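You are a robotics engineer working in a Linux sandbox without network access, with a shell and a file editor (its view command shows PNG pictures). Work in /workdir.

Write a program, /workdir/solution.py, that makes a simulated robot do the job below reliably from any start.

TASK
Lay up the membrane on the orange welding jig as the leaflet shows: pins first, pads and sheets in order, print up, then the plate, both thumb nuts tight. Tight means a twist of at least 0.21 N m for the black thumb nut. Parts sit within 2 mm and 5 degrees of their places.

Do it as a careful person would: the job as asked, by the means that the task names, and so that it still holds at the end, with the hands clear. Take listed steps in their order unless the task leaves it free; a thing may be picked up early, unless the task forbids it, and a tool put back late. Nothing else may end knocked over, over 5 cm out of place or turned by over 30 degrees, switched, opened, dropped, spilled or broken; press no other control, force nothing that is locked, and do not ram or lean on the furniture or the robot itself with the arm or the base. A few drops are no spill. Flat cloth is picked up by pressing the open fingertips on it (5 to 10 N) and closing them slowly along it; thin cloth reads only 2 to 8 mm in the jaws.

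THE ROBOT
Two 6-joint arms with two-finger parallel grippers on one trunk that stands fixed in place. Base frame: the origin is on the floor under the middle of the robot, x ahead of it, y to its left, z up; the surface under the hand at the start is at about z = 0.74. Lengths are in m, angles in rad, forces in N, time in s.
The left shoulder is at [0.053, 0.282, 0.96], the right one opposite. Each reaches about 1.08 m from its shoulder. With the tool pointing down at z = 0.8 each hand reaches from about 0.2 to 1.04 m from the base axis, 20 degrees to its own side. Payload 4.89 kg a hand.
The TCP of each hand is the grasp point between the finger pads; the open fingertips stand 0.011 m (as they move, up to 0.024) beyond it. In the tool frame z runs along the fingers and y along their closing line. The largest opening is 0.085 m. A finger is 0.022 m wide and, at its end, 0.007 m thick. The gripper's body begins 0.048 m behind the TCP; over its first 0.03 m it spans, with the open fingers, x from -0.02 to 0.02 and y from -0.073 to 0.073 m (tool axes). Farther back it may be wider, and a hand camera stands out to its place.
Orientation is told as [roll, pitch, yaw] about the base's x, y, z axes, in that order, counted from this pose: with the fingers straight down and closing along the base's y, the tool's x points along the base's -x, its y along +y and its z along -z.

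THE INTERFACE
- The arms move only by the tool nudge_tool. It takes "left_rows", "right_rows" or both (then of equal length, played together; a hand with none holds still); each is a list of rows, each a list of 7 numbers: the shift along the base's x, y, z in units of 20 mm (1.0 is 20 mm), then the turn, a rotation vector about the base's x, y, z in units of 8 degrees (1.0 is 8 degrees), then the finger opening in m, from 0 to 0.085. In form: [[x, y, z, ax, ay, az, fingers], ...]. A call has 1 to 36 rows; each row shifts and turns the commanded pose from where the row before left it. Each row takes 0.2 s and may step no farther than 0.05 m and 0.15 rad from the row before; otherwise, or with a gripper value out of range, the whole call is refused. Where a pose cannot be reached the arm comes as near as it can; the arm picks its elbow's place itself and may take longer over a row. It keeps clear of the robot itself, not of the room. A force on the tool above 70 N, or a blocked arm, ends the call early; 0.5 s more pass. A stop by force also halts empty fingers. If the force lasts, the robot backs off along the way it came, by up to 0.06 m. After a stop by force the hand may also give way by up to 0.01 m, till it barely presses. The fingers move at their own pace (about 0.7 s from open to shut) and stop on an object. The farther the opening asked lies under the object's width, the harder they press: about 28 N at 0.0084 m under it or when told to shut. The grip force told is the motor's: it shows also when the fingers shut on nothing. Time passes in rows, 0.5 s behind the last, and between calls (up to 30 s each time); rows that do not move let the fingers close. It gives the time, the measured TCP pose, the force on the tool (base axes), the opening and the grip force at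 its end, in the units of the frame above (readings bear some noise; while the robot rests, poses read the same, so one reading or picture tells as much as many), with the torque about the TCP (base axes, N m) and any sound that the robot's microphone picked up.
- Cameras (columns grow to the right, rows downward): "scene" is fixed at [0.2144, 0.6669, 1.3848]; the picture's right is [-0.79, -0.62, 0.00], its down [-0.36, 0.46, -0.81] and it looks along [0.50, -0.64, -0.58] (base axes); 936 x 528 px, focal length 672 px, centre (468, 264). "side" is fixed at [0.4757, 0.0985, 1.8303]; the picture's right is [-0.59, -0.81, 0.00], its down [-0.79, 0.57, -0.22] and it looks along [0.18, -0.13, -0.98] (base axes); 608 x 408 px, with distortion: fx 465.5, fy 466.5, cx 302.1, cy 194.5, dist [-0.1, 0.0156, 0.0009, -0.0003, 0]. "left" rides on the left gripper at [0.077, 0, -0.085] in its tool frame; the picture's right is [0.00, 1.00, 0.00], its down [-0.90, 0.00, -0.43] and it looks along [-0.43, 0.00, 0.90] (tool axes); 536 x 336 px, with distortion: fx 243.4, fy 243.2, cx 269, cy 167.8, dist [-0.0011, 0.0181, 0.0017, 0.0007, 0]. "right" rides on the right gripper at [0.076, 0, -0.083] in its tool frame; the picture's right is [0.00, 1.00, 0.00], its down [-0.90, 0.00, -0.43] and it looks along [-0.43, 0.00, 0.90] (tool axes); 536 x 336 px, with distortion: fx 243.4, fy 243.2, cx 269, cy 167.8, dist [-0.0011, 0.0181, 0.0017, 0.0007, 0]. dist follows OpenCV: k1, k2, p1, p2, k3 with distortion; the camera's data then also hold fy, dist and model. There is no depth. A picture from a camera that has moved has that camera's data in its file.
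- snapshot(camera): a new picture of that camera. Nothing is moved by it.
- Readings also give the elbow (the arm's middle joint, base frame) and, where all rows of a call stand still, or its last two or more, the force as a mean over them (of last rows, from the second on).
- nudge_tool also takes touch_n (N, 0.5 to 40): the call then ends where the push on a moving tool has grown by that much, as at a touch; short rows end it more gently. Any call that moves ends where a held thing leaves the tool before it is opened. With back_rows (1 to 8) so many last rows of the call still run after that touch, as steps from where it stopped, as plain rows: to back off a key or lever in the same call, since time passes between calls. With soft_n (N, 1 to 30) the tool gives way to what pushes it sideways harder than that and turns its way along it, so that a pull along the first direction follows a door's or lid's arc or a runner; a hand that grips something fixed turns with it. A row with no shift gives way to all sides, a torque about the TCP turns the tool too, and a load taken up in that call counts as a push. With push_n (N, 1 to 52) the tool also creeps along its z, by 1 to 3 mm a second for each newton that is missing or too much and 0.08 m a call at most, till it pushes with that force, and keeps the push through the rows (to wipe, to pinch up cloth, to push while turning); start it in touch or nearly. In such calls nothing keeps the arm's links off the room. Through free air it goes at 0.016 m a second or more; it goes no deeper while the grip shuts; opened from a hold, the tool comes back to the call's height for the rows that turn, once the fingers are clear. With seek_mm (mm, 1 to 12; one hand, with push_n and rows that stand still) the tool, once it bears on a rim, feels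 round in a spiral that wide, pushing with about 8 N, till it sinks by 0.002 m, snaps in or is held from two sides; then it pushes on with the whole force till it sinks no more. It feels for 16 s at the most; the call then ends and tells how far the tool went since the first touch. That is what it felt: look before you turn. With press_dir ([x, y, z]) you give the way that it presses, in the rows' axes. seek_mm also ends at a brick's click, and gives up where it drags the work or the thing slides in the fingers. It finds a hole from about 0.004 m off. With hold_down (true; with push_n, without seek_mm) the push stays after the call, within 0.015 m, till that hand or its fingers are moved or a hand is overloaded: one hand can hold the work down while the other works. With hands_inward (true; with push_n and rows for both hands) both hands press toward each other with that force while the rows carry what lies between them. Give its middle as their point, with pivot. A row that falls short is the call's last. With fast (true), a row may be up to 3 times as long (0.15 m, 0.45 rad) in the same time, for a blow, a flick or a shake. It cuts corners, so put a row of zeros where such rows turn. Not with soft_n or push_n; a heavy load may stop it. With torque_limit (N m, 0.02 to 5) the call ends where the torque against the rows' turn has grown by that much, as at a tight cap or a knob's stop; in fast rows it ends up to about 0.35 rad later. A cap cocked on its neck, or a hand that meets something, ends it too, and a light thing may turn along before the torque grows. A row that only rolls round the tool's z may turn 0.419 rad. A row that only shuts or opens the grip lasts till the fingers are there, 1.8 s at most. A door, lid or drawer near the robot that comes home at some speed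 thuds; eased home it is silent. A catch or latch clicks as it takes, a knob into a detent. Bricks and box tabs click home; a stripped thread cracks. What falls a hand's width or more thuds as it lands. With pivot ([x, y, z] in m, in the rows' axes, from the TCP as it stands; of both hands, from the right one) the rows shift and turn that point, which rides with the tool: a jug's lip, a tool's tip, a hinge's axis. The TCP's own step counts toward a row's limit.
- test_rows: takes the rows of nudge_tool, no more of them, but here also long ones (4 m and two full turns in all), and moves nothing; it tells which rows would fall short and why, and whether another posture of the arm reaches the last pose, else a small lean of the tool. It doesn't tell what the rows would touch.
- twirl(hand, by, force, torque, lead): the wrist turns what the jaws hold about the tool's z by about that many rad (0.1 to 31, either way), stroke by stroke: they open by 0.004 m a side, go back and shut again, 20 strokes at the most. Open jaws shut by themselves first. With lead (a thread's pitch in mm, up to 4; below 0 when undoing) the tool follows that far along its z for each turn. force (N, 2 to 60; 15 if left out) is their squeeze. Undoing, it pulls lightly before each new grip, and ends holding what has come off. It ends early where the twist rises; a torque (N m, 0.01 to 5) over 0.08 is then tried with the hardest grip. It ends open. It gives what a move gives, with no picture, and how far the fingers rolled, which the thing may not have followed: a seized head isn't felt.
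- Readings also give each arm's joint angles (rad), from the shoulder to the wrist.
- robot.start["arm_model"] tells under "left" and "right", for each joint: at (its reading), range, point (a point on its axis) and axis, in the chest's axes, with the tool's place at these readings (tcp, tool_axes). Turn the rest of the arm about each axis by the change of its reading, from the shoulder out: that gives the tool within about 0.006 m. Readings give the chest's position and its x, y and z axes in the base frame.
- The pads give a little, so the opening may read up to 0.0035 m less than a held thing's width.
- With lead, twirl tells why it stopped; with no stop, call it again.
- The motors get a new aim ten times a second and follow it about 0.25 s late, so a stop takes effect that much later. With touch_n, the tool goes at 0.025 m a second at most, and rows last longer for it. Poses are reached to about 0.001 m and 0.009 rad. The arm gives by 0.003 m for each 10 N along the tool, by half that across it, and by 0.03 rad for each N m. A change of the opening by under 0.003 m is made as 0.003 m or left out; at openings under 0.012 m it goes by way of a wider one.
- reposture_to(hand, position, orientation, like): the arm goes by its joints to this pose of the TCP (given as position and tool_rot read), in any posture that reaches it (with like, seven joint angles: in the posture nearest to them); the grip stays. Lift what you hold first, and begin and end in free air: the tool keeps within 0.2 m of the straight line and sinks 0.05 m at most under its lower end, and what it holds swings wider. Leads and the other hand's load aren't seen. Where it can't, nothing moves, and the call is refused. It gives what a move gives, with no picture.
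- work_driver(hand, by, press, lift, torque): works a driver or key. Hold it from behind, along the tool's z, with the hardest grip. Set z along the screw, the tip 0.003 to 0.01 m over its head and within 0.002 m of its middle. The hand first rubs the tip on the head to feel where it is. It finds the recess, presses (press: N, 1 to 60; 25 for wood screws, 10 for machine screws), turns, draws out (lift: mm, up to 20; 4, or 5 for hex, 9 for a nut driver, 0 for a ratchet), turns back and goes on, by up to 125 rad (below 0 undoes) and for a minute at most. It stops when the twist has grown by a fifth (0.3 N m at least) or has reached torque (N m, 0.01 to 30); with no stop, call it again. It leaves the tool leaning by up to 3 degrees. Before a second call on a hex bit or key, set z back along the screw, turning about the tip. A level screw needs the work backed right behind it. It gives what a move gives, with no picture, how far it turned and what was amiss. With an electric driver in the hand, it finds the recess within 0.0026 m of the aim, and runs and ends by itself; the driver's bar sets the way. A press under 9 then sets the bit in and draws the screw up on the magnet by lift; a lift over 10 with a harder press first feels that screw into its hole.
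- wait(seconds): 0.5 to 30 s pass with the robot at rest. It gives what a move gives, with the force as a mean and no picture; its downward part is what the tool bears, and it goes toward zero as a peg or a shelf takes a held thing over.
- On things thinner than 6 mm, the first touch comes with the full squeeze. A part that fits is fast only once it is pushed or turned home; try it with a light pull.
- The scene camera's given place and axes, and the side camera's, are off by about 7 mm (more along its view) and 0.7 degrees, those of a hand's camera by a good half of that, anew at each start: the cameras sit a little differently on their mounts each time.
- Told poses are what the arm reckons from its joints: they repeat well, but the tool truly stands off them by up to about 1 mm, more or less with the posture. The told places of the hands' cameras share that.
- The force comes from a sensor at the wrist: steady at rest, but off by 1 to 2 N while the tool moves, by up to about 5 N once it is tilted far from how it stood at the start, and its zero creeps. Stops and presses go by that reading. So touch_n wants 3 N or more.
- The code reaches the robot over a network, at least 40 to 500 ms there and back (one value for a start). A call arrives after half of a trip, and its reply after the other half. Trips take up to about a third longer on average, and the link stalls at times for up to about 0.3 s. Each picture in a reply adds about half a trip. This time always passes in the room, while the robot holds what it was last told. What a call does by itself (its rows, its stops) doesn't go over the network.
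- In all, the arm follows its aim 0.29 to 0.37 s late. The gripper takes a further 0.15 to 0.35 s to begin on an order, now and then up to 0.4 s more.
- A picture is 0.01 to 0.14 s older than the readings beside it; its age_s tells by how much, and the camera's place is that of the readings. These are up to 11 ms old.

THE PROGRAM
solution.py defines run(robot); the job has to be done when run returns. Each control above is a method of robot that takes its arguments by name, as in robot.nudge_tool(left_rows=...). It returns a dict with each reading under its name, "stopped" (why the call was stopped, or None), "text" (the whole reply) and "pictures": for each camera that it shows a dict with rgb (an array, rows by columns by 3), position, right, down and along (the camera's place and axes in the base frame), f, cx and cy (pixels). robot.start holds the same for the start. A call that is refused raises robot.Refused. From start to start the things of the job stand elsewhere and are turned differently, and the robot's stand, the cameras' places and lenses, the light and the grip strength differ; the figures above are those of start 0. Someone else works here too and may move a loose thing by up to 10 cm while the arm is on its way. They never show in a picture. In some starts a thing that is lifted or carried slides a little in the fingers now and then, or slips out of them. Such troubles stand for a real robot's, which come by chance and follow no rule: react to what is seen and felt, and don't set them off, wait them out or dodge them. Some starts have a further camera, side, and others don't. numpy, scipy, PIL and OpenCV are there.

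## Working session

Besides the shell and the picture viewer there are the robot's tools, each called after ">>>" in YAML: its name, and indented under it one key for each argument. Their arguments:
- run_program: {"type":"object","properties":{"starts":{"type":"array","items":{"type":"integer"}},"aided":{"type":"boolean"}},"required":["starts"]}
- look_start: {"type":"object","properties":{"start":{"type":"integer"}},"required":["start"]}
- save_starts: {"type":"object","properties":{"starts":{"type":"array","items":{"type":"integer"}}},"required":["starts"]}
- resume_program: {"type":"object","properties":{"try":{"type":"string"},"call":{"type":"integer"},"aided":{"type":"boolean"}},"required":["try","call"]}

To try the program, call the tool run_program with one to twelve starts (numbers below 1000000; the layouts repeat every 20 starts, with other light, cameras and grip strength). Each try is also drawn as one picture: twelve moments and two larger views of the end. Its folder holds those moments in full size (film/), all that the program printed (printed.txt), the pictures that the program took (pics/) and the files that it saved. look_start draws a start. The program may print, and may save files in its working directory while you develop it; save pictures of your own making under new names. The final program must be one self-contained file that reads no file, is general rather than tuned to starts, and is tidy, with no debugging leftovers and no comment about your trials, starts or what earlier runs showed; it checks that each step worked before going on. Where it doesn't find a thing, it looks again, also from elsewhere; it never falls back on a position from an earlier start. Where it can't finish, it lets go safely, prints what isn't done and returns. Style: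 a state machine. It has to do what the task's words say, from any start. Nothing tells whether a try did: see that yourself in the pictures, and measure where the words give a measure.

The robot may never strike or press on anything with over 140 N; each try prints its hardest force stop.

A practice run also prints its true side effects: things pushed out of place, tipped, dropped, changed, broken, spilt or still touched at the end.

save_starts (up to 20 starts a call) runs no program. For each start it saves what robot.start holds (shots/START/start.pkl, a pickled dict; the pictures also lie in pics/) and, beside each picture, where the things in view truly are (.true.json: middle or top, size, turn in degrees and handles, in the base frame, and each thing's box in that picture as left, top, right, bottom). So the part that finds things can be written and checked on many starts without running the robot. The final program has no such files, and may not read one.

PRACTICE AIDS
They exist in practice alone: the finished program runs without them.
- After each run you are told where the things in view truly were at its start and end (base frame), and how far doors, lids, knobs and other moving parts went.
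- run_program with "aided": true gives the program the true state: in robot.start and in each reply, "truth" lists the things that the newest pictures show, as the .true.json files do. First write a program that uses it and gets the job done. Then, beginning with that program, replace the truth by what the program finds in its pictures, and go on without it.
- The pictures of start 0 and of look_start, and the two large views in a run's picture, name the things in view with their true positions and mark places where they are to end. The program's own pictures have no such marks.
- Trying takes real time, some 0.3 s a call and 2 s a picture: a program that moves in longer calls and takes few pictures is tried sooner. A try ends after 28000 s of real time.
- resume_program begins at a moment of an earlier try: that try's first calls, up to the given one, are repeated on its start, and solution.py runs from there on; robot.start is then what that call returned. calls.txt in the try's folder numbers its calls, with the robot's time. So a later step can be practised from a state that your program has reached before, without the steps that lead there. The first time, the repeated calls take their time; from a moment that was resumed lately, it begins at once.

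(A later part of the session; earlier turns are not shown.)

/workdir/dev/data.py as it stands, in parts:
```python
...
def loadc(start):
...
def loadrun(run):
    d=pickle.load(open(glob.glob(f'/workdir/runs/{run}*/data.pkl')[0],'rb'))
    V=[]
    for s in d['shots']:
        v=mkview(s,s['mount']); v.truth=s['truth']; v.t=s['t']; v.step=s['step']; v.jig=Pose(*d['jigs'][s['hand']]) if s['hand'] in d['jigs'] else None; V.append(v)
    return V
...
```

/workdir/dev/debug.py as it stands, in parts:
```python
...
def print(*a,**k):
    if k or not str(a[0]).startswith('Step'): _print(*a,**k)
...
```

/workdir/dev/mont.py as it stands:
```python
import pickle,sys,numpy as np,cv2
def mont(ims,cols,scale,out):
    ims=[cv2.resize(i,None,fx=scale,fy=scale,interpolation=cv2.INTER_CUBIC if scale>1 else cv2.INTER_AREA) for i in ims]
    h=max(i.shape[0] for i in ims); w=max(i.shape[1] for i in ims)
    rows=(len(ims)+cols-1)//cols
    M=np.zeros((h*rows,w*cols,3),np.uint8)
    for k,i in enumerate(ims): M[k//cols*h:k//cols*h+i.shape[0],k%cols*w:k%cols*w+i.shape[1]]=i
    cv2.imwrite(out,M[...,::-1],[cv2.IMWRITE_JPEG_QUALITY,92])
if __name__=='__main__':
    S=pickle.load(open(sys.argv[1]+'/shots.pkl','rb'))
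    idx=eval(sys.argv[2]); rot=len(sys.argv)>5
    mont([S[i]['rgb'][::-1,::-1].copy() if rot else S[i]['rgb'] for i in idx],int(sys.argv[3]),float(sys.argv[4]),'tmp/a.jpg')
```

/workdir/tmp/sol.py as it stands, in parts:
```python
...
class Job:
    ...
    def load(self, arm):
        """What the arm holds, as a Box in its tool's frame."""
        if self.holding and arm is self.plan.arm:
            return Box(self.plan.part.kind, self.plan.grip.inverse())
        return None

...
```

View /workdir/runs/017_start3/pics/000_scene.png

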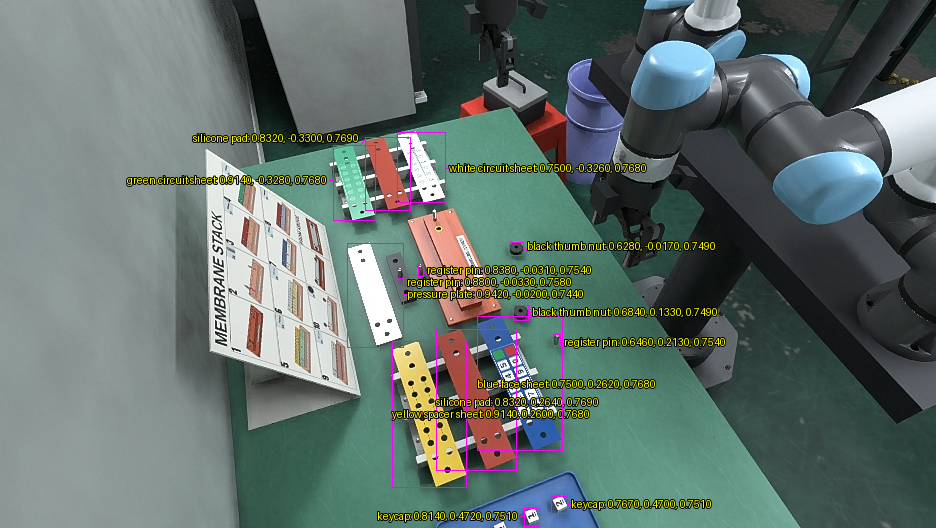

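```bash
cd /workdir; head -c 3000 truth_all.txt; ls shots | head -30; ls shots/3; python3 - <<'E'
import json,glob
for s in range(20):
    T={}
    for f in glob.glob(f'shots/{s}/pics/*.true.json')+glob.glob(f'shots/{s}/*.true.json'):
        d=json.load(open(f))
        if s==0 and not T: print(type(d), (d if isinstance(d,list) else d.keys()).__repr__()[:600])
        T[1]=1
E
```

```text
--- 0 [0.6825, 0.2542, 1.0454] [0.6082, -0.2145, 1.0182] [0.0002, -0.0001, 0.96] [1.0, -0.0002, 0.0] ['scene', 'right', 'left', 'side']
{'name': 'black thumb nut', 'centre': [0.595, 0.034, 0.749], 'size': [0.03, 0.03, 0.017], 'yaw': -117.0, 'tilt': 0, 'foot_top_z': [0.74, 0.757]}
{'name': 'black thumb nut', 'centre': [0.809, 0.148, 0.749], 'size': [0.03, 0.03, 0.017], 'yaw': 126.0, 'tilt': 0, 'foot_top_z': [0.74, 0.757]}
{'name': 'blue face sheet', 'centre': [0.7, 0.312, 0.768], 'size': [0.25, 0.05, 0.001], 'yaw': -89.0, 'tilt': 0, 'foot_top_z': [0.768, 0.769]}
{'name': 'green circuit sheet', 'centre': [0.864, -0.278, 0.768], 'size': [0.25, 0.05, 0.001], 'yaw': -91.0, 'tilt': 0, 'foot_top_z': [0.768, 0.769]}
{'name': 'keycap', 'centre': [0.715, 0.574, 0.751], 'size': [0.018, 0.018, 0.015], 'yaw': -91.0, 'tilt': 0, 'foot_top_z': [0.744, 0.759]}
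{'name': 'keycap', 'centre': [0.717, 0.52, 0.751], 'size': [0.018, 0.018, 0.015], 'yaw': -85.0, 'tilt': 0, 'foot_top_z': [0.744, 0.759]}
{'name': 'keycap', 'centre': [0.764, 0.522, 0.751], 'size': [0.018, 0.018, 0.015], 'yaw': -91.0, 'tilt': 0, 'foot_top_z': [0.744, 0.759]}
{'name': 'keycap', 'centre': [0.815, 0.523, 0.751], 'size': [0.018, 0.018, 0.015], 'yaw': -88.0, 'tilt': 0, 'foot_top_z': [0.744, 0.759]}
{'name': 'pressure plate', 'centre': [0.91, 0.017, 0.744], 'size': [0.25, 0.05, 0.008], 'yaw': -91.0, 'tilt': 0, 'foot_top_z': [0.74, 0.748]}
{'name': 'register pin', 'centre': [0.804, -0.079, 0.754], 'size': [0.01, 0.01, 0.029], 'yaw': 32.0, 'tilt': 0, 'foot_top_z': [0.74, 0.769]}
{'name': 'register pin', 'centre': [0.852, 0.022, 0.754], 'size': [0.01, 0.01, 0.029], 'yaw': 87.0, 'tilt': 0, 'foot_top_z': [0.74, 0.769]}
{'name': 'register pin', 'centre': [0.862, 0.147, 0.754], 'size': [0.01, 0.01, 0.029], 'yaw': -52.0, 'tilt': 0, 'foot_top_z': [0.74, 0.769]}
{'name': 'silicone pad', 'centre': [0.782, -0.28, 0.769], 'size': [0.25, 0.05, 0.003], 'yaw': -91.0, 'tilt': 0, 'foot_top_z': [0.768, 0.771]}
{'name': 'silicone pad', 'centre': [0.782, 0.314, 0.769], 'size': [0.25, 0.05, 0.003], 'yaw': -89.0, 'tilt': 0, 'foot_top_z': [0.768, 0.771]}
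{'name': 'white circuit sheet', 'centre': [0.7, -0.276, 0.768], 'size': [0.25, 0.05, 0.001], 'yaw': -91.0, 'tilt': 0, 'foot_top_z': [0.768, 0.769]}
{'name': 'yellow spacer sheet', 'centre': [0.864, 0.31, 0.768], 'size': [0.25, 0.05, 0.001], 'yaw': -89.0, 'tilt': 0, 'foot_top_z': [0.768, 0.769]}
--- 1 [0.621, 0.2787, 1.0294] [0.6165, -0.283, 1.0828] [-0.0, 0.0001, 0.9599] [1.0, -0.0002, 0.0] ['scene', 'right', 'left', 'side']
{'name': 'black thumb nut', 'centre': [0.399, -0.318, 0.749], 'size': [0.03, 0.03, 0.017], 'yaw': -126.0, 'tilt': 0, 'foot_top_z': [0.74, 0.757]}
{'name': 'black thumb nut', 'centre': [0.805, 0.235, 0.749], 'size': [0.03, 0.03, 0.017], 'yaw': 113.0, 'tilt': 0, 'foot_top_z': [0.74, 0.757]}
{'name': 'blue face sheet', 'centre': [0.55, 0.312, 0.768], 'size': [0.25, 0.05, 0.001], 'yaw': -89.0, 'tilt': 0, 'foot_top_z': [0.768, 0.769]}
{'name': 'green circ0
1
10
11
12
13
14
15
16
17
18
19
2
3
4
5
6
7
8
9
pics
start.pkl
<class 'dict'> dict_keys(['time_s', 'things'])
```

```bash
cd /workdir; python3 - <<'E'
import re,ast
cur=None;L={}
for l in open('truth_all.txt'):
    if l.startswith('---'): cur=int(l.split()[1]); L[cur]=[]
    elif l.startswith('{'): L[cur].append(ast.literal_eval(l))
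for s,T in L.items():
    b=[t for t in T if 'blue' in t['name']]
    J=(round(b[0]['centre'][0]+.02,3),round(b[0]['centre'][1]-.295,3)) if b else None
    f=lambda n:[(t['centre'][0],t['centre'][1],t['centre'][2])+((('L',t['yaw']),) if t['tilt']>10 else ()) for t in T if n in t['name']]
    pl=[(t['centre'][0],t['centre'][1],t['yaw']) for t in T if 'plate' in t['name']]
    print(s,'J',J,'plate',pl,'\n    pins',f('register'),'\n    nuts',f('nut'))
E
```

```text
0 J (0.72, 0.017) plate [(0.91, 0.017, -91.0)] 
    pins [(0.804, -0.079, 0.754), (0.852, 0.022, 0.754), (0.862, 0.147, 0.754)] 
    nuts [(0.595, 0.034, 0.749), (0.809, 0.148, 0.749)]
1 J (0.57, 0.017) plate [(0.76, 0.015, -92.0)] 
    pins [(0.488, -0.024, 0.754), (0.68, 0.059, 0.758), (0.702, 0.025, 0.754)] 
    nuts [(0.399, -0.318, 0.749), (0.805, 0.235, 0.749)]
2 J None plate [] 
    pins [] 
    nuts []
3 J None plate [] 
    pins [] 
    nuts []
4 J None plate [] 
    pins [] 
    nuts []
5 J None plate [] 
    pins [] 
    nuts []
6 J None plate [] 
    pins [] 
    nuts []
7 J None plate [] 
    pins [] 
    nuts []
8 J None plate [] 
    pins [] 
    nuts []
9 J None plate [] 
    pins [] 
    nuts []
10 J None plate [] 
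    pins [] 
    nuts []
11 J None plate [] 
    pins [] 
    nuts []
12 J None plate [] 
    pins [] 
    nuts []
13 J None plate [] 
    pins [] 
    nuts []
14 J None plate [] 
    pins [] 
    nuts []
15 J None plate [] 
    pins [] 
    nuts []
16 J None plate [] 
    pins [] 
    nuts []
17 J None plate [] 
    pins [] 
    nuts []
18 J None plate [] 
    pins [] 
    nuts []
19 J None plate [] 
    pins [] 
    nuts []
```

```bash
cd /workdir; cat > tmp/layouts.py <<'E'
import json,glob,numpy as np
def things(s):
    T={}
    for f in glob.glob(f'/workdir/shots/{s}/pics/*.true.json'):
        for t in json.load(open(f))['things']:
            c=t.get('centre') or t.get('middle'); T[(t['name'],*np.round(c,3))]=t
    return list(T.values())
if __name__=='__main__':
  for s in range(20):
    T=things(s)
    b=[t for t in T if 'blue' in t['name']]
    J=(round(b[0]['centre'][0]+.02,3),round(b[0]['centre'][1]-.295,3)) if b else None
    f=lambda n:[(round(t['centre'][0],2),round(t['centre'][1],2))+((('L',t['yaw']),) if t['tilt']>10 else ())+(('h',) if t['centre'][2]>.756 else ()) for t in T if n in t['name']]
    pl=[(t['centre'][0],t['centre'][1],t['yaw']) for t in T if 'plate' in t['name']]
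    print(s,'J',J,'plate',pl,'pins',f('register'),'nuts',f('nut'))
E
python3 tmp/layouts.py
```

```text
0 J (0.72, 0.017) plate [(0.91, 0.017, -91.0)] pins [(0.86, 0.15), (0.85, 0.02), (0.8, -0.08)] nuts [(0.81, 0.15), (0.59, 0.03)]
1 J (0.57, 0.017) plate [(0.76, 0.015, -92.0)] pins [(0.68, 0.06, 'h'), (0.7, 0.03), (0.49, -0.02)] nuts [(0.81, 0.23), (0.4, -0.32)]
2 J (0.62, -0.033) plate [(0.795, -0.028, -96.0)] pins [(0.7, 0.05), (0.73, -0.03, 'h'), (0.73, -0.07, 'h')] nuts [(0.7, 0.1), (0.87, -0.35)]
3 J (0.77, -0.033) plate [(0.942, -0.02, -89.0)] pins [(0.65, 0.21), (0.88, -0.03, 'h'), (0.84, -0.03)] nuts [(0.68, 0.13), (0.63, -0.02)]
4 J (0.77, 0.067) plate [(0.952, 0.087, -93.0)] pins [(0.6, 0.22), (0.88, 0.07, 'h'), (0.86, -0.03)] nuts [(0.6, 0.3), (0.91, -0.09)]
5 J (0.72, 0.067) plate [(0.887, 0.054, -84.0)] pins [(0.81, 0.18), (0.78, 0.08), (0.79, 0.03)] nuts [(1.1, 0.22), (0.58, -0.14)]
6 J (0.77, -0.033) plate [(0.944, -0.076, -96.0)] pins [(0.97, 0.1), (0.88, -0.03, 'h'), (0.84, -0.15)] nuts [(0.98, 0.14), (0.81, -0.2)]
7 J (0.67, 0.017) plate [(0.86, 0.017, -91.0)] pins [(0.8, 0.13), (0.78, 0.02, 'h'), (0.77, -0.09)] nuts [(0.48, 0.36), (0.8, -0.07)]
8 J (0.62, -0.033) plate [(0.79, -0.014, -87.0)] pins [(0.69, 0.05, ('L', 93.0)), (0.73, -0.03, 'h'), (0.73, -0.07, 'h')] nuts [(0.72, 0.1), (0.49, -0.29)]
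9 J (0.77, 0.067) plate [(0.947, 0.084, -91.0)] pins [(0.89, 0.15), (0.83, 0.07), (0.88, 0.03, 'h')] nuts [(0.64, 0.28), (0.84, 0.01)]
10 J (0.77, 0.117) plate [(0.94, 0.135, -90.0)] pins [(0.84, 0.2, ('L', 92.0)), (0.83, 0.17), (0.84, 0.06)] nuts [(0.87, 0.23), (0.84, -0.0)]
11 J (0.62, -0.033) plate [(0.819, -0.046, -89.0)] pins [(0.71, -0.01), (0.73, -0.03, 'h'), (0.73, -0.17)] nuts [(0.74, 0.06), (0.86, -0.26)]
12 J (0.62, 0.017) plate [(0.8, 0.025, -97.0)] pins [(0.43, 0.27), (0.73, 0.02, 'h'), (0.84, -0.15)] nuts [(0.49, 0.15), (0.86, -0.26)]
13 J (0.67, 0.117) plate [(0.85, 0.093, -89.0)] pins [(0.5, 0.31), (0.78, 0.12, 'h'), (0.51, -0.07)] nuts [(0.57, 0.26), (0.54, -0.18)]
14 J (0.67, -0.033) plate [(0.856, -0.101, -89.0)] pins [(0.85, 0.05), (0.78, -0.03, 'h'), (0.79, -0.15)] nuts [(0.93, 0.21), (0.91, -0.32)]
15 J (0.72, 0.067) plate [(0.892, 0.069, -88.0)] pins [(0.66, 0.2), (0.83, 0.07, 'h'), (0.65, -0.1)] nuts [(0.96, 0.38), (0.58, -0.02)]
16 J (0.67, 0.117) plate [(0.86, 0.106, -86.0)] pins [(0.78, 0.2), (0.78, 0.12, 'h'), (0.78, 0.07, 'h')] nuts [(0.79, 0.01)]
17 J (0.62, -0.033) plate [(0.804, -0.035, -93.0)] pins [(0.73, 0.01, 'h'), (0.73, -0.03, 'h'), (0.73, -0.07, 'h')] nuts [(0.71, 0.06), (0.49, -0.23)]
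18 J (0.67, 0.117) plate [(0.861, 0.122, -87.0)] pins [(0.77, 0.19), (0.78, 0.12, 'h'), (0.79, 0.02)] nuts [(0.48, 0.33), (0.89, -0.11)]
19 J (0.72, 0.117) plate [(0.92, 0.135, -92.0)] pins [(0.82, 0.25), (0.83, 0.12, 'h'), (0.79, 0.09)] nuts [(0.94, 0.31), (0.84, 0.01)]
```

```bash
cd /workdir; grep -h -H DROP runs/016*/log.txt | sed 's/runs.016_start//; s/.log.txt:DROP//; s/  */ /g' | sort -k2,2 -s | cut -c1-130; for r in runs/013* runs/014*; do echo $r $(grep -c '== .* pick' $r/log.txt) $(grep -h -i 'TROUBLE' $r/log.txt | cut -c12-90 | uniq -c | head -5| tr '\n' ';'); done
```

```text
81 green k 8 of 17 at [ 0.083 -0.14 0.092] -> [ 0.145 -0.297 0.028] yaw -91.0 tilt 0
87 green k 7 of 17 at [ 0.102 -0.15 0.093] -> [ 0.144 -0.295 0.028] yaw -91.0 tilt 0
88 green k 8 of 17 at [ 0.082 -0.14 0.092] -> [ 0.073 -0.131 0.028] yaw -89.0 tilt 7
91 green k 6 of 17 at [ 0.123 -0.161 0.092] -> [ 0.113 -0.155 0.026] yaw -89.0 tilt 10
92 green k 15 of 17 at [ 0. -0.025 0.091] -> [-0.002 -0.007 0.076] yaw -90.0 tilt 9
93 green k 7 of 17 at [ 0.103 -0.151 0.092] -> [ 0.088 -0.146 0.028] yaw -89.0 tilt 8
94 green k 13 of 17 at [-0. -0.074 0.092] -> [ 0.049 -0.056 0.029] yaw -104.0 tilt 2
97 green k 13 of 17 at [-0. -0.076 0.092] -> [ 0.144 -0.295 0.028] yaw -91.0 tilt 0
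81 nut k 3 of 12 at [0.173 0.188 0.074] -> [0.122 0.102 0.01 ] yaw 107.0 tilt 9
81 nut k 3 of 13 at [-0.128 -0.278 0.074] -> [-0.127 -0.279 0.082] yaw -118.0 tilt 0
87 nut k 13 of 21 at [-0.064 0.05 0.074] -> [-0.065 0.05 0.083] yaw -168.0 tilt 0
87 nut k 8 of 11 at [0.026 0.068 0.075] -> [-0.065 0.05 0.083] yaw -168.0 tilt 0
88 nut k 19 of 17 at [0.001 0.109 0.073] -> [0. 0.108 0.063] yaw -131.0 tilt 0
88 nut k 8 of 6 at [0.001 0.108 0.074] -> [0. 0.108 0.08 ] yaw -121.0 tilt 0
91 nut k 0 of 7 at [0.125 0.097 0.075] -> [0.064 0.147 0.016] yaw 144.0 tilt 142
91 nut k 12 of 18 at [0.071 0.008 0.075] -> [0.118 0.027 0.02 ] yaw -104.0 tilt 180
92 nut k 12 of 12 at [ 0.001 -0.108 0.074] -> [ 0. -0.109 0.062] yaw 77.0 tilt 0
92 nut k 13 of 13 at [ 0.001 -0.108 0.075] -> [-0.001 -0.108 0.079] yaw -131.0 tilt 0
93 nut k 2 of 11 at [-0.105 -0.263 0.074] -> [-0.1 -0.25 0.009] yaw 32.0 tilt 0
93 nut k 1 of 12 at [-0.094 0.118 0.074] -> [-0.083 0.092 0.009] yaw -88.0 tilt 0
94 nut k 10 of 20 at [ 0.112 -0.08 0.075] -> [ 0.076 -0.017 0.012] yaw 109.0 tilt 45
94 nut k 4 of 13 at [0.174 0.202 0.074] -> [0.152 0.188 0.038] yaw 61.0 tilt 0
97 nut k 5 of 15 at [-0.08 -0.087 0.074] -> [-0.192 -0.077 0.009] yaw -177.0 tilt 180
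97 nut k 6 of 5 at [-0. 0.108 0.074] -> [-0.001 0.108 0.082] yaw -42.0 tilt 1
81 pad k 7 of 14 at [ 0.031 -0.136 0.093] -> [ 0.063 -0.299 0.029] yaw -91.0 tilt 0
87 pad k 4 of 14 at [0.063 0.198 0.093] -> [0.062 0.297 0.029] yaw -89.0 tilt 0
88 pad k 5 of 14 at [0.062 0.172 0.092] -> [0.061 0.158 0.025] yaw -75.0 tilt 6
91 pad k 7 of 14 at [0.032 0.137 0.092] -> [0.024 0.123 0.029] yaw -66.0 tilt 27
92 pad k 7 of 14 at [ 0.031 -0.135 0.092] -> [ 0.073 -0.126 0.024] yaw -100.0 tilt 176
93 pad k 7 of 14 at [ 0.03 -0.136 0.092] -> [ 0.018 -0.125 0.041] yaw -94.0 tilt 50
94 pad k 7 of 14 at [0.031 0.136 0.093] -> [0.026 0.124 0.035] yaw -83.0 tilt 11
97 pad k 5 of 14 at [0.061 0.174 0.092] -> [0.062 0.297 0.029] yaw -89.0 tilt 0
81 pin k 6 of 6 at [0.013 0.082 0.073] -> [0.018 0.09 0.033] yaw 51.0 tilt 90
81 pin k 9 of 8 at [0.013 0.082 0.073] -> [0.034 0.113 0.017] yaw -5.0 tilt 90
81 pin k 3 of 7 at [0.072 0.045 0.073] -> [0.106 0.052 0.016] yaw 95.0 tilt 90
87 pin k 7 of 6 at [0.013 0.083 0.073] -> [0.088 0.019 0.005] yaw -1.0 tilt 90
87 pin k 9 of 7 at [0.013 0.083 0.072] -> [0.08 0.034 0.005] yaw -53.0 tilt 90
87 pin k 6 of 10 at [0.04 0.021 0.072] -> [0.03 0.049 0.026] yaw 122.0 tilt 0
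88 pin k 0 of 7 at [0.11 0.001 0.072] -> [ 0.123 -0.022 0.017] yaw -151.0 tilt 90
88 pin k 7 of 8 at [0.012 0.082 0.072] -> [0.008 0.083 0.039] yaw -82.0 tilt 21
88 pin k 10 of 8 at [-0.129 0.08 0.078] -> [-0.129 0.081 0.006] yaw 0.0 tilt 90
91 pin k 1 of 12 at [ 0.097 -0.119 0.073] -> [ 0.136 -0.152 0.005] yaw -137.0 tilt 90
91 pin k 6 of 8 at [0.005 0.07 0.074] -> [0.001 0.072 0.042] yaw -43.0 tilt 0
91 pin k 6 of 6 at [-0.012 0.081 0.073] -> [0.001 0.072 0.042] yaw -43.0 tilt 0
92 pin k 6 of 7 at [-0.013 0.082 0.073] -> [-0.101 0.079 0.005] yaw -78.0 tilt 90
92 pin k 11 of 12 at [0.013 0.081 0.072] -> [0.015 0.09 0.033] yaw -21.0 tilt 91
92 pin k 5 of 15 at [ 0.14 -0.082 0.073] -> [ 0.134 -0.06 0.005] yaw 6.0 tilt 90
93 pin k 8 of 9 at [ 0. -0.083 0.073] -> [-0.002 -0.074 0.033] yaw 23.0 tilt 91
93 pin k 9 of 10 at [0.012 0.082 0.072] -> [ 0.109 -0.001 0.018] yaw -90.0 tilt 0
93 pin k 4 of 7 at [0.044 0.055 0.073] -> [0.093 0.08 0.005] yaw 164.0 tilt 90
94 pin k 13 of 11 at [-0.012 0.082 0.073] -> [-0.011 0.08 0.037] yaw 176.0 tilt 11
94 pin k 2 of 7 at [0.069 0.027 0.072] -> [0.063 0.003 0.005] yaw -159.0 tilt 90
94 pin k 10 of 8 at [0.012 0.082 0.073] -> [-0.011 0.08 0.037] yaw 176.0 tilt 11
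97 pin k 2 of 6 at [0.071 0.058 0.073] -> [0.083 0.013 0.005] yaw -38.0 tilt 90
97 pin k 1 of 7 at [0.094 0.014 0.072] -> [0.083 0.013 0.005] yaw -38.0 tilt 90
97 pin k 2 of 8 at [ 0.082 -0.007 0.072] -> [0.083 0.013 0.005] yaw -38.0 tilt 90
87 yellow k 12 of 17 at [0.001 0.101 0.092] -> [-0.076 0.086 0.008] yaw -85.0 tilt 13
88 yellow k 16 of 17 at [-0.001 0. 0.092] -> [ 0.031 -0.013 0.027] yaw -92.0 tilt 31
91 yellow k 9 of 17 at [0.062 0.129 0.092] -> [0.049 0.114 0.026] yaw -80.0 tilt 7
92 yellow k 10 of 17 at [0.041 0.12 0.092] -> [0.066 0.109 0.025] yaw -71.0 tilt 6
93 yellow k 16 of 17 at [-0. 0.001 0.092] -> [0. 0. 0.035] yaw -90.0 tilt 3
94 yellow k 9 of 17 at [0.062 0.129 0.092] -> [0.046 0.123 0.03 ] yaw -90.0 tilt 18
97 yellow k 10 of 17 at [0.041 0.12 0.092] -> [0.144 0.293 0.028] yaw -89.0 tilt 0
runs/013_start41 10 8 the left arm was unable to reach its aim;
runs/013_start47 12
runs/013_start51 5 1 the green is not in the jaws; 7 no green is in sight;
runs/013_start52 13 1 the green does not go over the studs;
runs/013_start53 8 1 the left arm was stopped in row 7 (left hand): the held thing left the tool; th; 5 no blue is in sight;
runs/013_start54 11 8 the pad is not in the jaws;
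runs/013_start55 2 6 no pin is in sight;
runs/013_start57 18 1 the nut is not seen down on the plate; 7 the nut does not go onto its stud;
runs/014_start52 0
runs/014_start53 0
runs/014_start61 0
runs/014_start67 0
runs/014_start71 0
runs/014_start72 0
runs/014_start73 0
runs/014_start74 0
```

```bash
cd /workdir; grep -n -B12 -A8 "push_n" dev/x2.py dev/x3.py | head -80; W=220 tmp/lg 013_start47 'step 9 pick' 0 22; ls tmp/*.py | tr '\n' ' '
```

```text
dev/x3.py-31-        for kind,hand,where in (('green','right',J+(-0.14,-0.12,0)),('pad','left',J+(-0.14,0.16,0))):
dev/x3.py-32-            a=A[hand]; park(A['left' if hand=='right' else 'right']); link.call('snapshot',camera='scene')
dev/x3.py-33-            t=truth(kind,J+(0.1,0.3*a.side,0)); S=SIZES[kind]
dev/x3.py-34-            part=Pose.flat(*np.array(t['centre'])-(0,0,S[2]/2),np.radians(wrap(t['yaw']+90,180))); g=pinch(0.05,0,-0.008).shifted((0,0.025,0)); tool=part*g
dev/x3.py-35-            a.move(tool.shifted((0,0,0.10)),opening=0.064); a.move(tool.shifted((0,0,0.02))); a.lower(tool.p[2],5); a.jaws(0.046); a.move(tool.shifted((0,0,0.07)),step=0.015)
dev/x3.py-36-            to=Pose(where)*g; a.move(to.shifted((0,0,0.1))); a.move(to.shifted((0,0,0.012))); a.jaws(0.064); a.move(to.shifted((0,0,0.06))); a.look()
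dev/x3.py-37-            for tips,opening,push in ((0.0015,0.058,0),(0.0007,0.058,0),(0.0002,0.056,0),(0,0.058,3),(0,0.058,8),(0,0.064,15)):
dev/x3.py-38-                t=truth(kind,where); _log('try',tips,opening,push,t)
dev/x3.py-39-                part=Pose.flat(*t['centre'][:2],0.74,np.radians(wrap(t['yaw']+90,180))); tool=part*pinch(0.05,0,0.0)
dev/x3.py-40-                a.move(tool.shifted((0,0,0.015)),opening=opening); a.settle(tool.shifted((0,0,0.015))); a.lower(tool.p[2]-0.004,3.0)
dev/x3.py-41-                floor=a.pose.p[2]+fingertip(0.05)-fingertip(opening)
dev/x3.py-42-                if push:
dev/x3.py:43:                    a.move(rest=3,push_n=push); a.move(opening=0.046,rest=6,push_n=push)
dev/x3.py-44-                else:
dev/x3.py-45-                    a.move(a.aim.shifted((0,0,floor+tips-a.aim.p[2]))); a.jaws(0.046)
dev/x3.py-46-                _log(truth(kind,where)); a.move(a.aim.shifted((0,0,0.015)),step=0.004); t=truth(kind,where); _log('RESULT',t['centre'],t['tilt'],a.width); a.look()
dev/x3.py-47-                a.move(a.aim.shifted((0,0,-0.011)),step=0.004); a.jaws(0.064); a.move(a.aim.shifted((0,0,0.03)))
dev/x3.py-48-        for a in A.values(): park(a)
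dev/x3.py-49-    finally:
dev/x3.py-50-        pickle.dump(dict(shots=_SH,jigs={}),open('data.pkl','wb'))
== 508 step 9 pick
   511 l n=2 {} p=[0.8607,0.0177,0.8367] rot=[0.0,-0.002,-1.581] F=[0.1,0.1,0.2] T=[-0.04,0.03,0.01] w=0.0644 0.2 
   512 l n=3 {} p=[0.8608,0.0178,0.776] rot=[0.0,-0.002,-1.581] F=[0.3,-0.3,-0.1] T=[0.03,0.05,0.02] w=0.0644 0.0 
   514 l n=6 {'touch_n': 5.0} p=[0.8609,0.0178,0.7628] rot=[0.0,-0.002,-1.581] F=[-0.7,0.5,-0.2] T=[-0.09,-0.1,0.03] w=0.0644 0.2 
   516 l n=3 {} p=[0.8608,0.0178,0.7629] rot=[0.0,-0.002,-1.581] F=[-1.2,0.8,0.0] T=[-0.05,-0.1,0.02] w=0.05 41.1 
   518 l n=9 {} p=[0.8611,0.0177,0.8562] rot=[0.0,-0.002,-1.581] F=[0.8,0.5,-2.9] T=[-0.07,0.11,0.01] w=0.05 41.5 
== 518 step 9 lay_layer
   521 l n=9 {} p=[0.6704,0.0177,0.8551] rot=[0.004,-0.003,-1.573] F=[0.0,0.1,-3.1] T=[-0.01,-0.01,0.01] w=0.05 41.2 
   look #93
   inhand share 0.90 n 85 d [1.1 0.1 0. ] rot [ 0.72  0.03 -0.1 ] truth [0.671,0.017,0.836] yaw -90.0 tilt 0 err [0.6 0.7 0. ]
   524 l n=2 {} p=[0.6691,0.0178,0.827] rot=[0.002,-0.012,-1.572] F=[0.8,0.1,-3.0] T=[0.0,0.13,0.01] w=0.05 41.3 
   look #94
   inhand share 0.86 n 81 d [-0.1  0.1  0.1] rot [-0.21  0.01 -0.07] truth [0.669,0.017,0.808] yaw -90.0 tilt 1 err [1.1 0.7 0.1]
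   528 l n=2 {} p=[0.6693,0.018,0.8273] rot=[0.002,-0.012,-1.572] F=[0.5,0.3,-2.8] T=[-0.05,0.08,0.01] w=0.05 41.4 
   look #95
   inhand share 0.86 n 81 d [-0.1 -0.3  0.1] rot [ 0.02 -0.01 -0.  ] truth [0.669,0.017,0.808] yaw -90.0 tilt 1 err [1.2 0.7 0.4]
   531 l n=2 {} p=[0.6693,0.018,0.8273] rot=[0.002,-0.012,-1.572] F=[0.5,0.4,-3.0] T=[-0.06,0.08,0.02] w=0.05 41.1 
   look #96
   inhand share 0.87 n 81 d [-0.   0.2  0.1] rot [-0.06 -0.01 -0.  ] truth [0.669,0.017,0.808] yaw -90.0 tilt 1 err [1.2 0.9 0.5]
   534 l n=2 {} p=[0.6704,0.0179,0.8272] rot=[0.002,-0.012,-1.572] F=[0.2,0.0,-3.1] T=[-0.01,0.04,0.01] w=0.05 41.1 
   537 l n=10 {'touch_n': 6.0} p=[0.6705,0.0179,0.801] rot=[0.0,-0.005,-1.573] F=[-0.9,-0.4,-1.6] T=[0.13,-0.06,0.03] w=0.05 41.5 
   look #97
   inhand share 0.90 n 85 d [ 0.1 -0.1  0. ] rot [0.07 0.02 0.1 ] truth [0.67,0.018,0.782] yaw -90.0 tilt 0 err [ 1.4 -0.1  0.2]
tmp/drops.py tmp/gen.py tmp/layouts.py tmp/sol.py tmp/v1.py tmp/v10.py tmp/v11.py tmp/v12.py tmp/v13.py tmp/v14.py tmp/v15.py tmp/v16.py tmp/v17.py tmp/v18.py tmp/v19.py tmp/v2.py tmp/v3.py tmp/v4.py tmp/v5.py tmp/v6.py tmp/v7.py tmp/v8.py tmp/v9.py tmp/w1.py tmp/w2.py 
```

```bash
cd /workdir; cat > tmp/t0.py <<'E'
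from data import *
J,V,T=loadc(28)
import collections
print(collections.Counter(v.tag for v in V)); print([t for t in T if 'pin' in t['name']])
V=loadrun('013_start55'); print(collections.Counter((v.tag,v.step) for v in V))
E
tmp/py tmp/t0.py; grep -v '^   [0-9]* [lr] \|look #' runs/013_start55/log.txt | cut -c1-260 | head -40
```

```text
Counter({'survey': 14, 'cal': 10, 'first': 2})
[{'name': 'register pin', 'centre': [0.693, 0.052, 0.745], 'size': [0.01, 0.01, 0.029], 'yaw': 93.0, 'tilt': 90, 'foot_top_z': [0.738, 0.752]}, {'name': 'register pin', 'centre': [0.73, -0.033, 0.758], 'size': [0.01, 0.01, 0.029], 'yaw': -90.0, 'tilt': 0, 'foot_top_z': [0.744, 0.773]}, {'name': 'register pin', 'centre': [0.73, -0.075, 0.758], 'size': [0.01, 0.01, 0.029], 'yaw': -90.0, 'tilt': 0, 'foot_top_z': [0.744, 0.773]}]
Counter({('survey', 2): 84, ('survey', 0): 14, ('inspect', 2): 12, ('calibrate', 0): 10, ('inspect', 0): 3, ('inspect', 1): 3, ('find_jig', 0): 2, ('insert_pin', 0): 2, ('check_pin', 0): 2, ('insert_pin', 1): 2, ('check_pin', 1): 2})
== 0 step 0 find_jig
== 4 step 0 calibrate
   cal [(array([0.7204, 0.068 , 0.74  ]), np.float64(-0.06), array([-1.5,  3.9, 10.5, -2.8,  6. ,  2.8])), (array([0.7194, 0.0677, 0.7402]), np.float64(-0.0), array([-4.8, -2.4, -4.7, -2.9,  0.7,  1.5]))]
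== 60 step 0 survey
   parts [('pad', 0.781, -0.229, 0.77), ('pad', 0.782, 0.365, 0.77), ('green', 0.863, -0.227, 0.769), ('yellow', 0.864, 0.361, 0.769), ('blue', 0.7, 0.363, 0.769), ('white', 0.7, -0.225, 0.769), ('plate', 0.891, 0.07, 0.745), ('nut', 0.959, 0.38, 0.749), ('nut
== 102 step 0 choose
   plan pin [ 0.6446 -0.0979  0.7554]  right c0.5 o0.024 ang[20.  0.  0.] -> seat [ 0.7194 -0.0143  0.7562] ang[70.  0.  0.] truth [0.645, -0.098, 0.754] yaw -112.0 tilt 0 err [-0.4  0.1  1.4]
== 102 step 0 inspect
   plan pin [ 0.645  -0.0979  0.7543]  right c0.5 o0.024 ang[20.  0.  0.] -> seat [ 0.7194 -0.0143  0.7562] ang[70.  0.  0.] truth [0.645, -0.098, 0.754] yaw -112.0 tilt 0 err [0.  0.1 0.3]
== 126 step 0 pick
== 138 step 0 insert_pin
   inhand share 0.00 n 0 d [ 0. -0.  0.] rot [0. 0. 0.] truth [0.719, -0.014, 0.828] yaw -62.0 tilt 0 err [-0.2  0.3 -0.3]
   inhand share 0.00 n 0 d [ 0. -0.  0.] rot [0. 0. 0.] truth [0.719, -0.015, 0.786] yaw -62.0 tilt 0 err [-0.1  0.7  0.6]
== 149 step 0 check_pin
   seen share 1.00 n 28 d [-0.  -0.3  0.2] rot [0. 0. 0.] truth [0.72, -0.015, 0.77] yaw -62.0 tilt 0 err [-0.5  1.   0.9]
== 154 step 0 next_step
== 154 step 1 choose
   plan pin [0.8304 0.0675 0.7573]  left c0.6 o0.024 ang[-20.   0.   0.] -> seat [0.7325 0.15   0.756 ] ang[-40.   0.   0.] truth [0.83, 0.067, 0.758] yaw -90.0 tilt 0 err [ 0.4  0.5 -0.7]
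== 154 step 1 inspect
   plan pin [0.8306 0.0683 0.7594]  left c0.5 o0.024 ang[-20.   0.   0.] -> seat [0.7325 0.15   0.756 ] ang[-40.   0.   0.] truth [0.83, 0.067, 0.758] yaw -90.0 tilt 0 err [0.6 1.3 1.4]
== 167 step 1 pick
== 178 step 1 insert_pin
   inhand share 0.00 n 0 d [0. 0. 0.] rot [0. 0. 0.] truth [0.732, 0.15, 0.826] yaw -110.0 tilt 1 err [0.6 0.4 1.3]
   inhand share 0.00 n 0 d [ 0. -0.  0.] rot [0. 0. 0.] truth [0.732, 0.15, 0.785] yaw -110.0 tilt 1 err [ 0.7 -0.1  1.8]
== 191 step 1 check_pin
   seen share 0.79 n 22 d [ 0.4 -0.2  0.6] rot [0. 0. 0.] truth [0.732, 0.149, 0.77] yaw -110.0 tilt 0 err [0.9 1.2 1.1]
== 196 step 1 next_step
== 196 step 2 choose
   plan pin [0.6572 0.1965 0.7556]  right c1.3 o0.024 ang[40.  0.  0.] -> seat [0.7074 0.1497 0.7562] ang[10.  0.  0.] truth [0.657, 0.196, 0.754] yaw -70.0 tilt 0 err [0.2 0.5 1.6]
== 196 step 2 inspect
   plan pin [0.6572 0.1965 0.7556]  right c1.3 o0.024 ang[40.  0.  0.] -> seat [0.7074 0.1497 0.7562] ang[10.  0.  0.] truth [0.657, 0.196, 0.754] yaw -70.0 tilt 0 err [0.2 0.5 1.6]
== 208 step 2 choose
!! TROUBLE no pin is in sight
== 208 step 2 recover
== 208 step 2 survey
   parts [('pad', 0.781, -0.229, 0.77), ('pad', 0.782, 0.365, 0.77), ('green', 0.863, -0.228, 0.769), ('yellow', 0.864, 0.361, 0.769), ('blue', 0.701, 0.363, 0.769), ('white', 0.699, -0.225, 0.769), ('plate', 0.891, 0.07, 0.745), ('nut', 0.959, 0.38, 0.749), (
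== 249 step 2 choose
   plan pin [0.6574 0.1967 0.7553]  right c1.3 o0.024 ang[40.  0.  0.] -> seat [0.7074 0.1497 0.7562] ang[10.  0.  0.] truth [0.657, 0.196, 0.754] yaw -70.0 tilt 0 err [0.4 0.7 1.3]
== 249 step 2 inspect
   plan pin [0.6574 0.1967 0.7553]  right c1.3 o0.024 ang[40.  0.  0.] -> seat [0.7074 0.1497 0.7562] ang[10.  0.  0.] truth [0.657, 0.196, 0.754] yaw -70.0 tilt 0 err [0.4 0.7 1.3]
```

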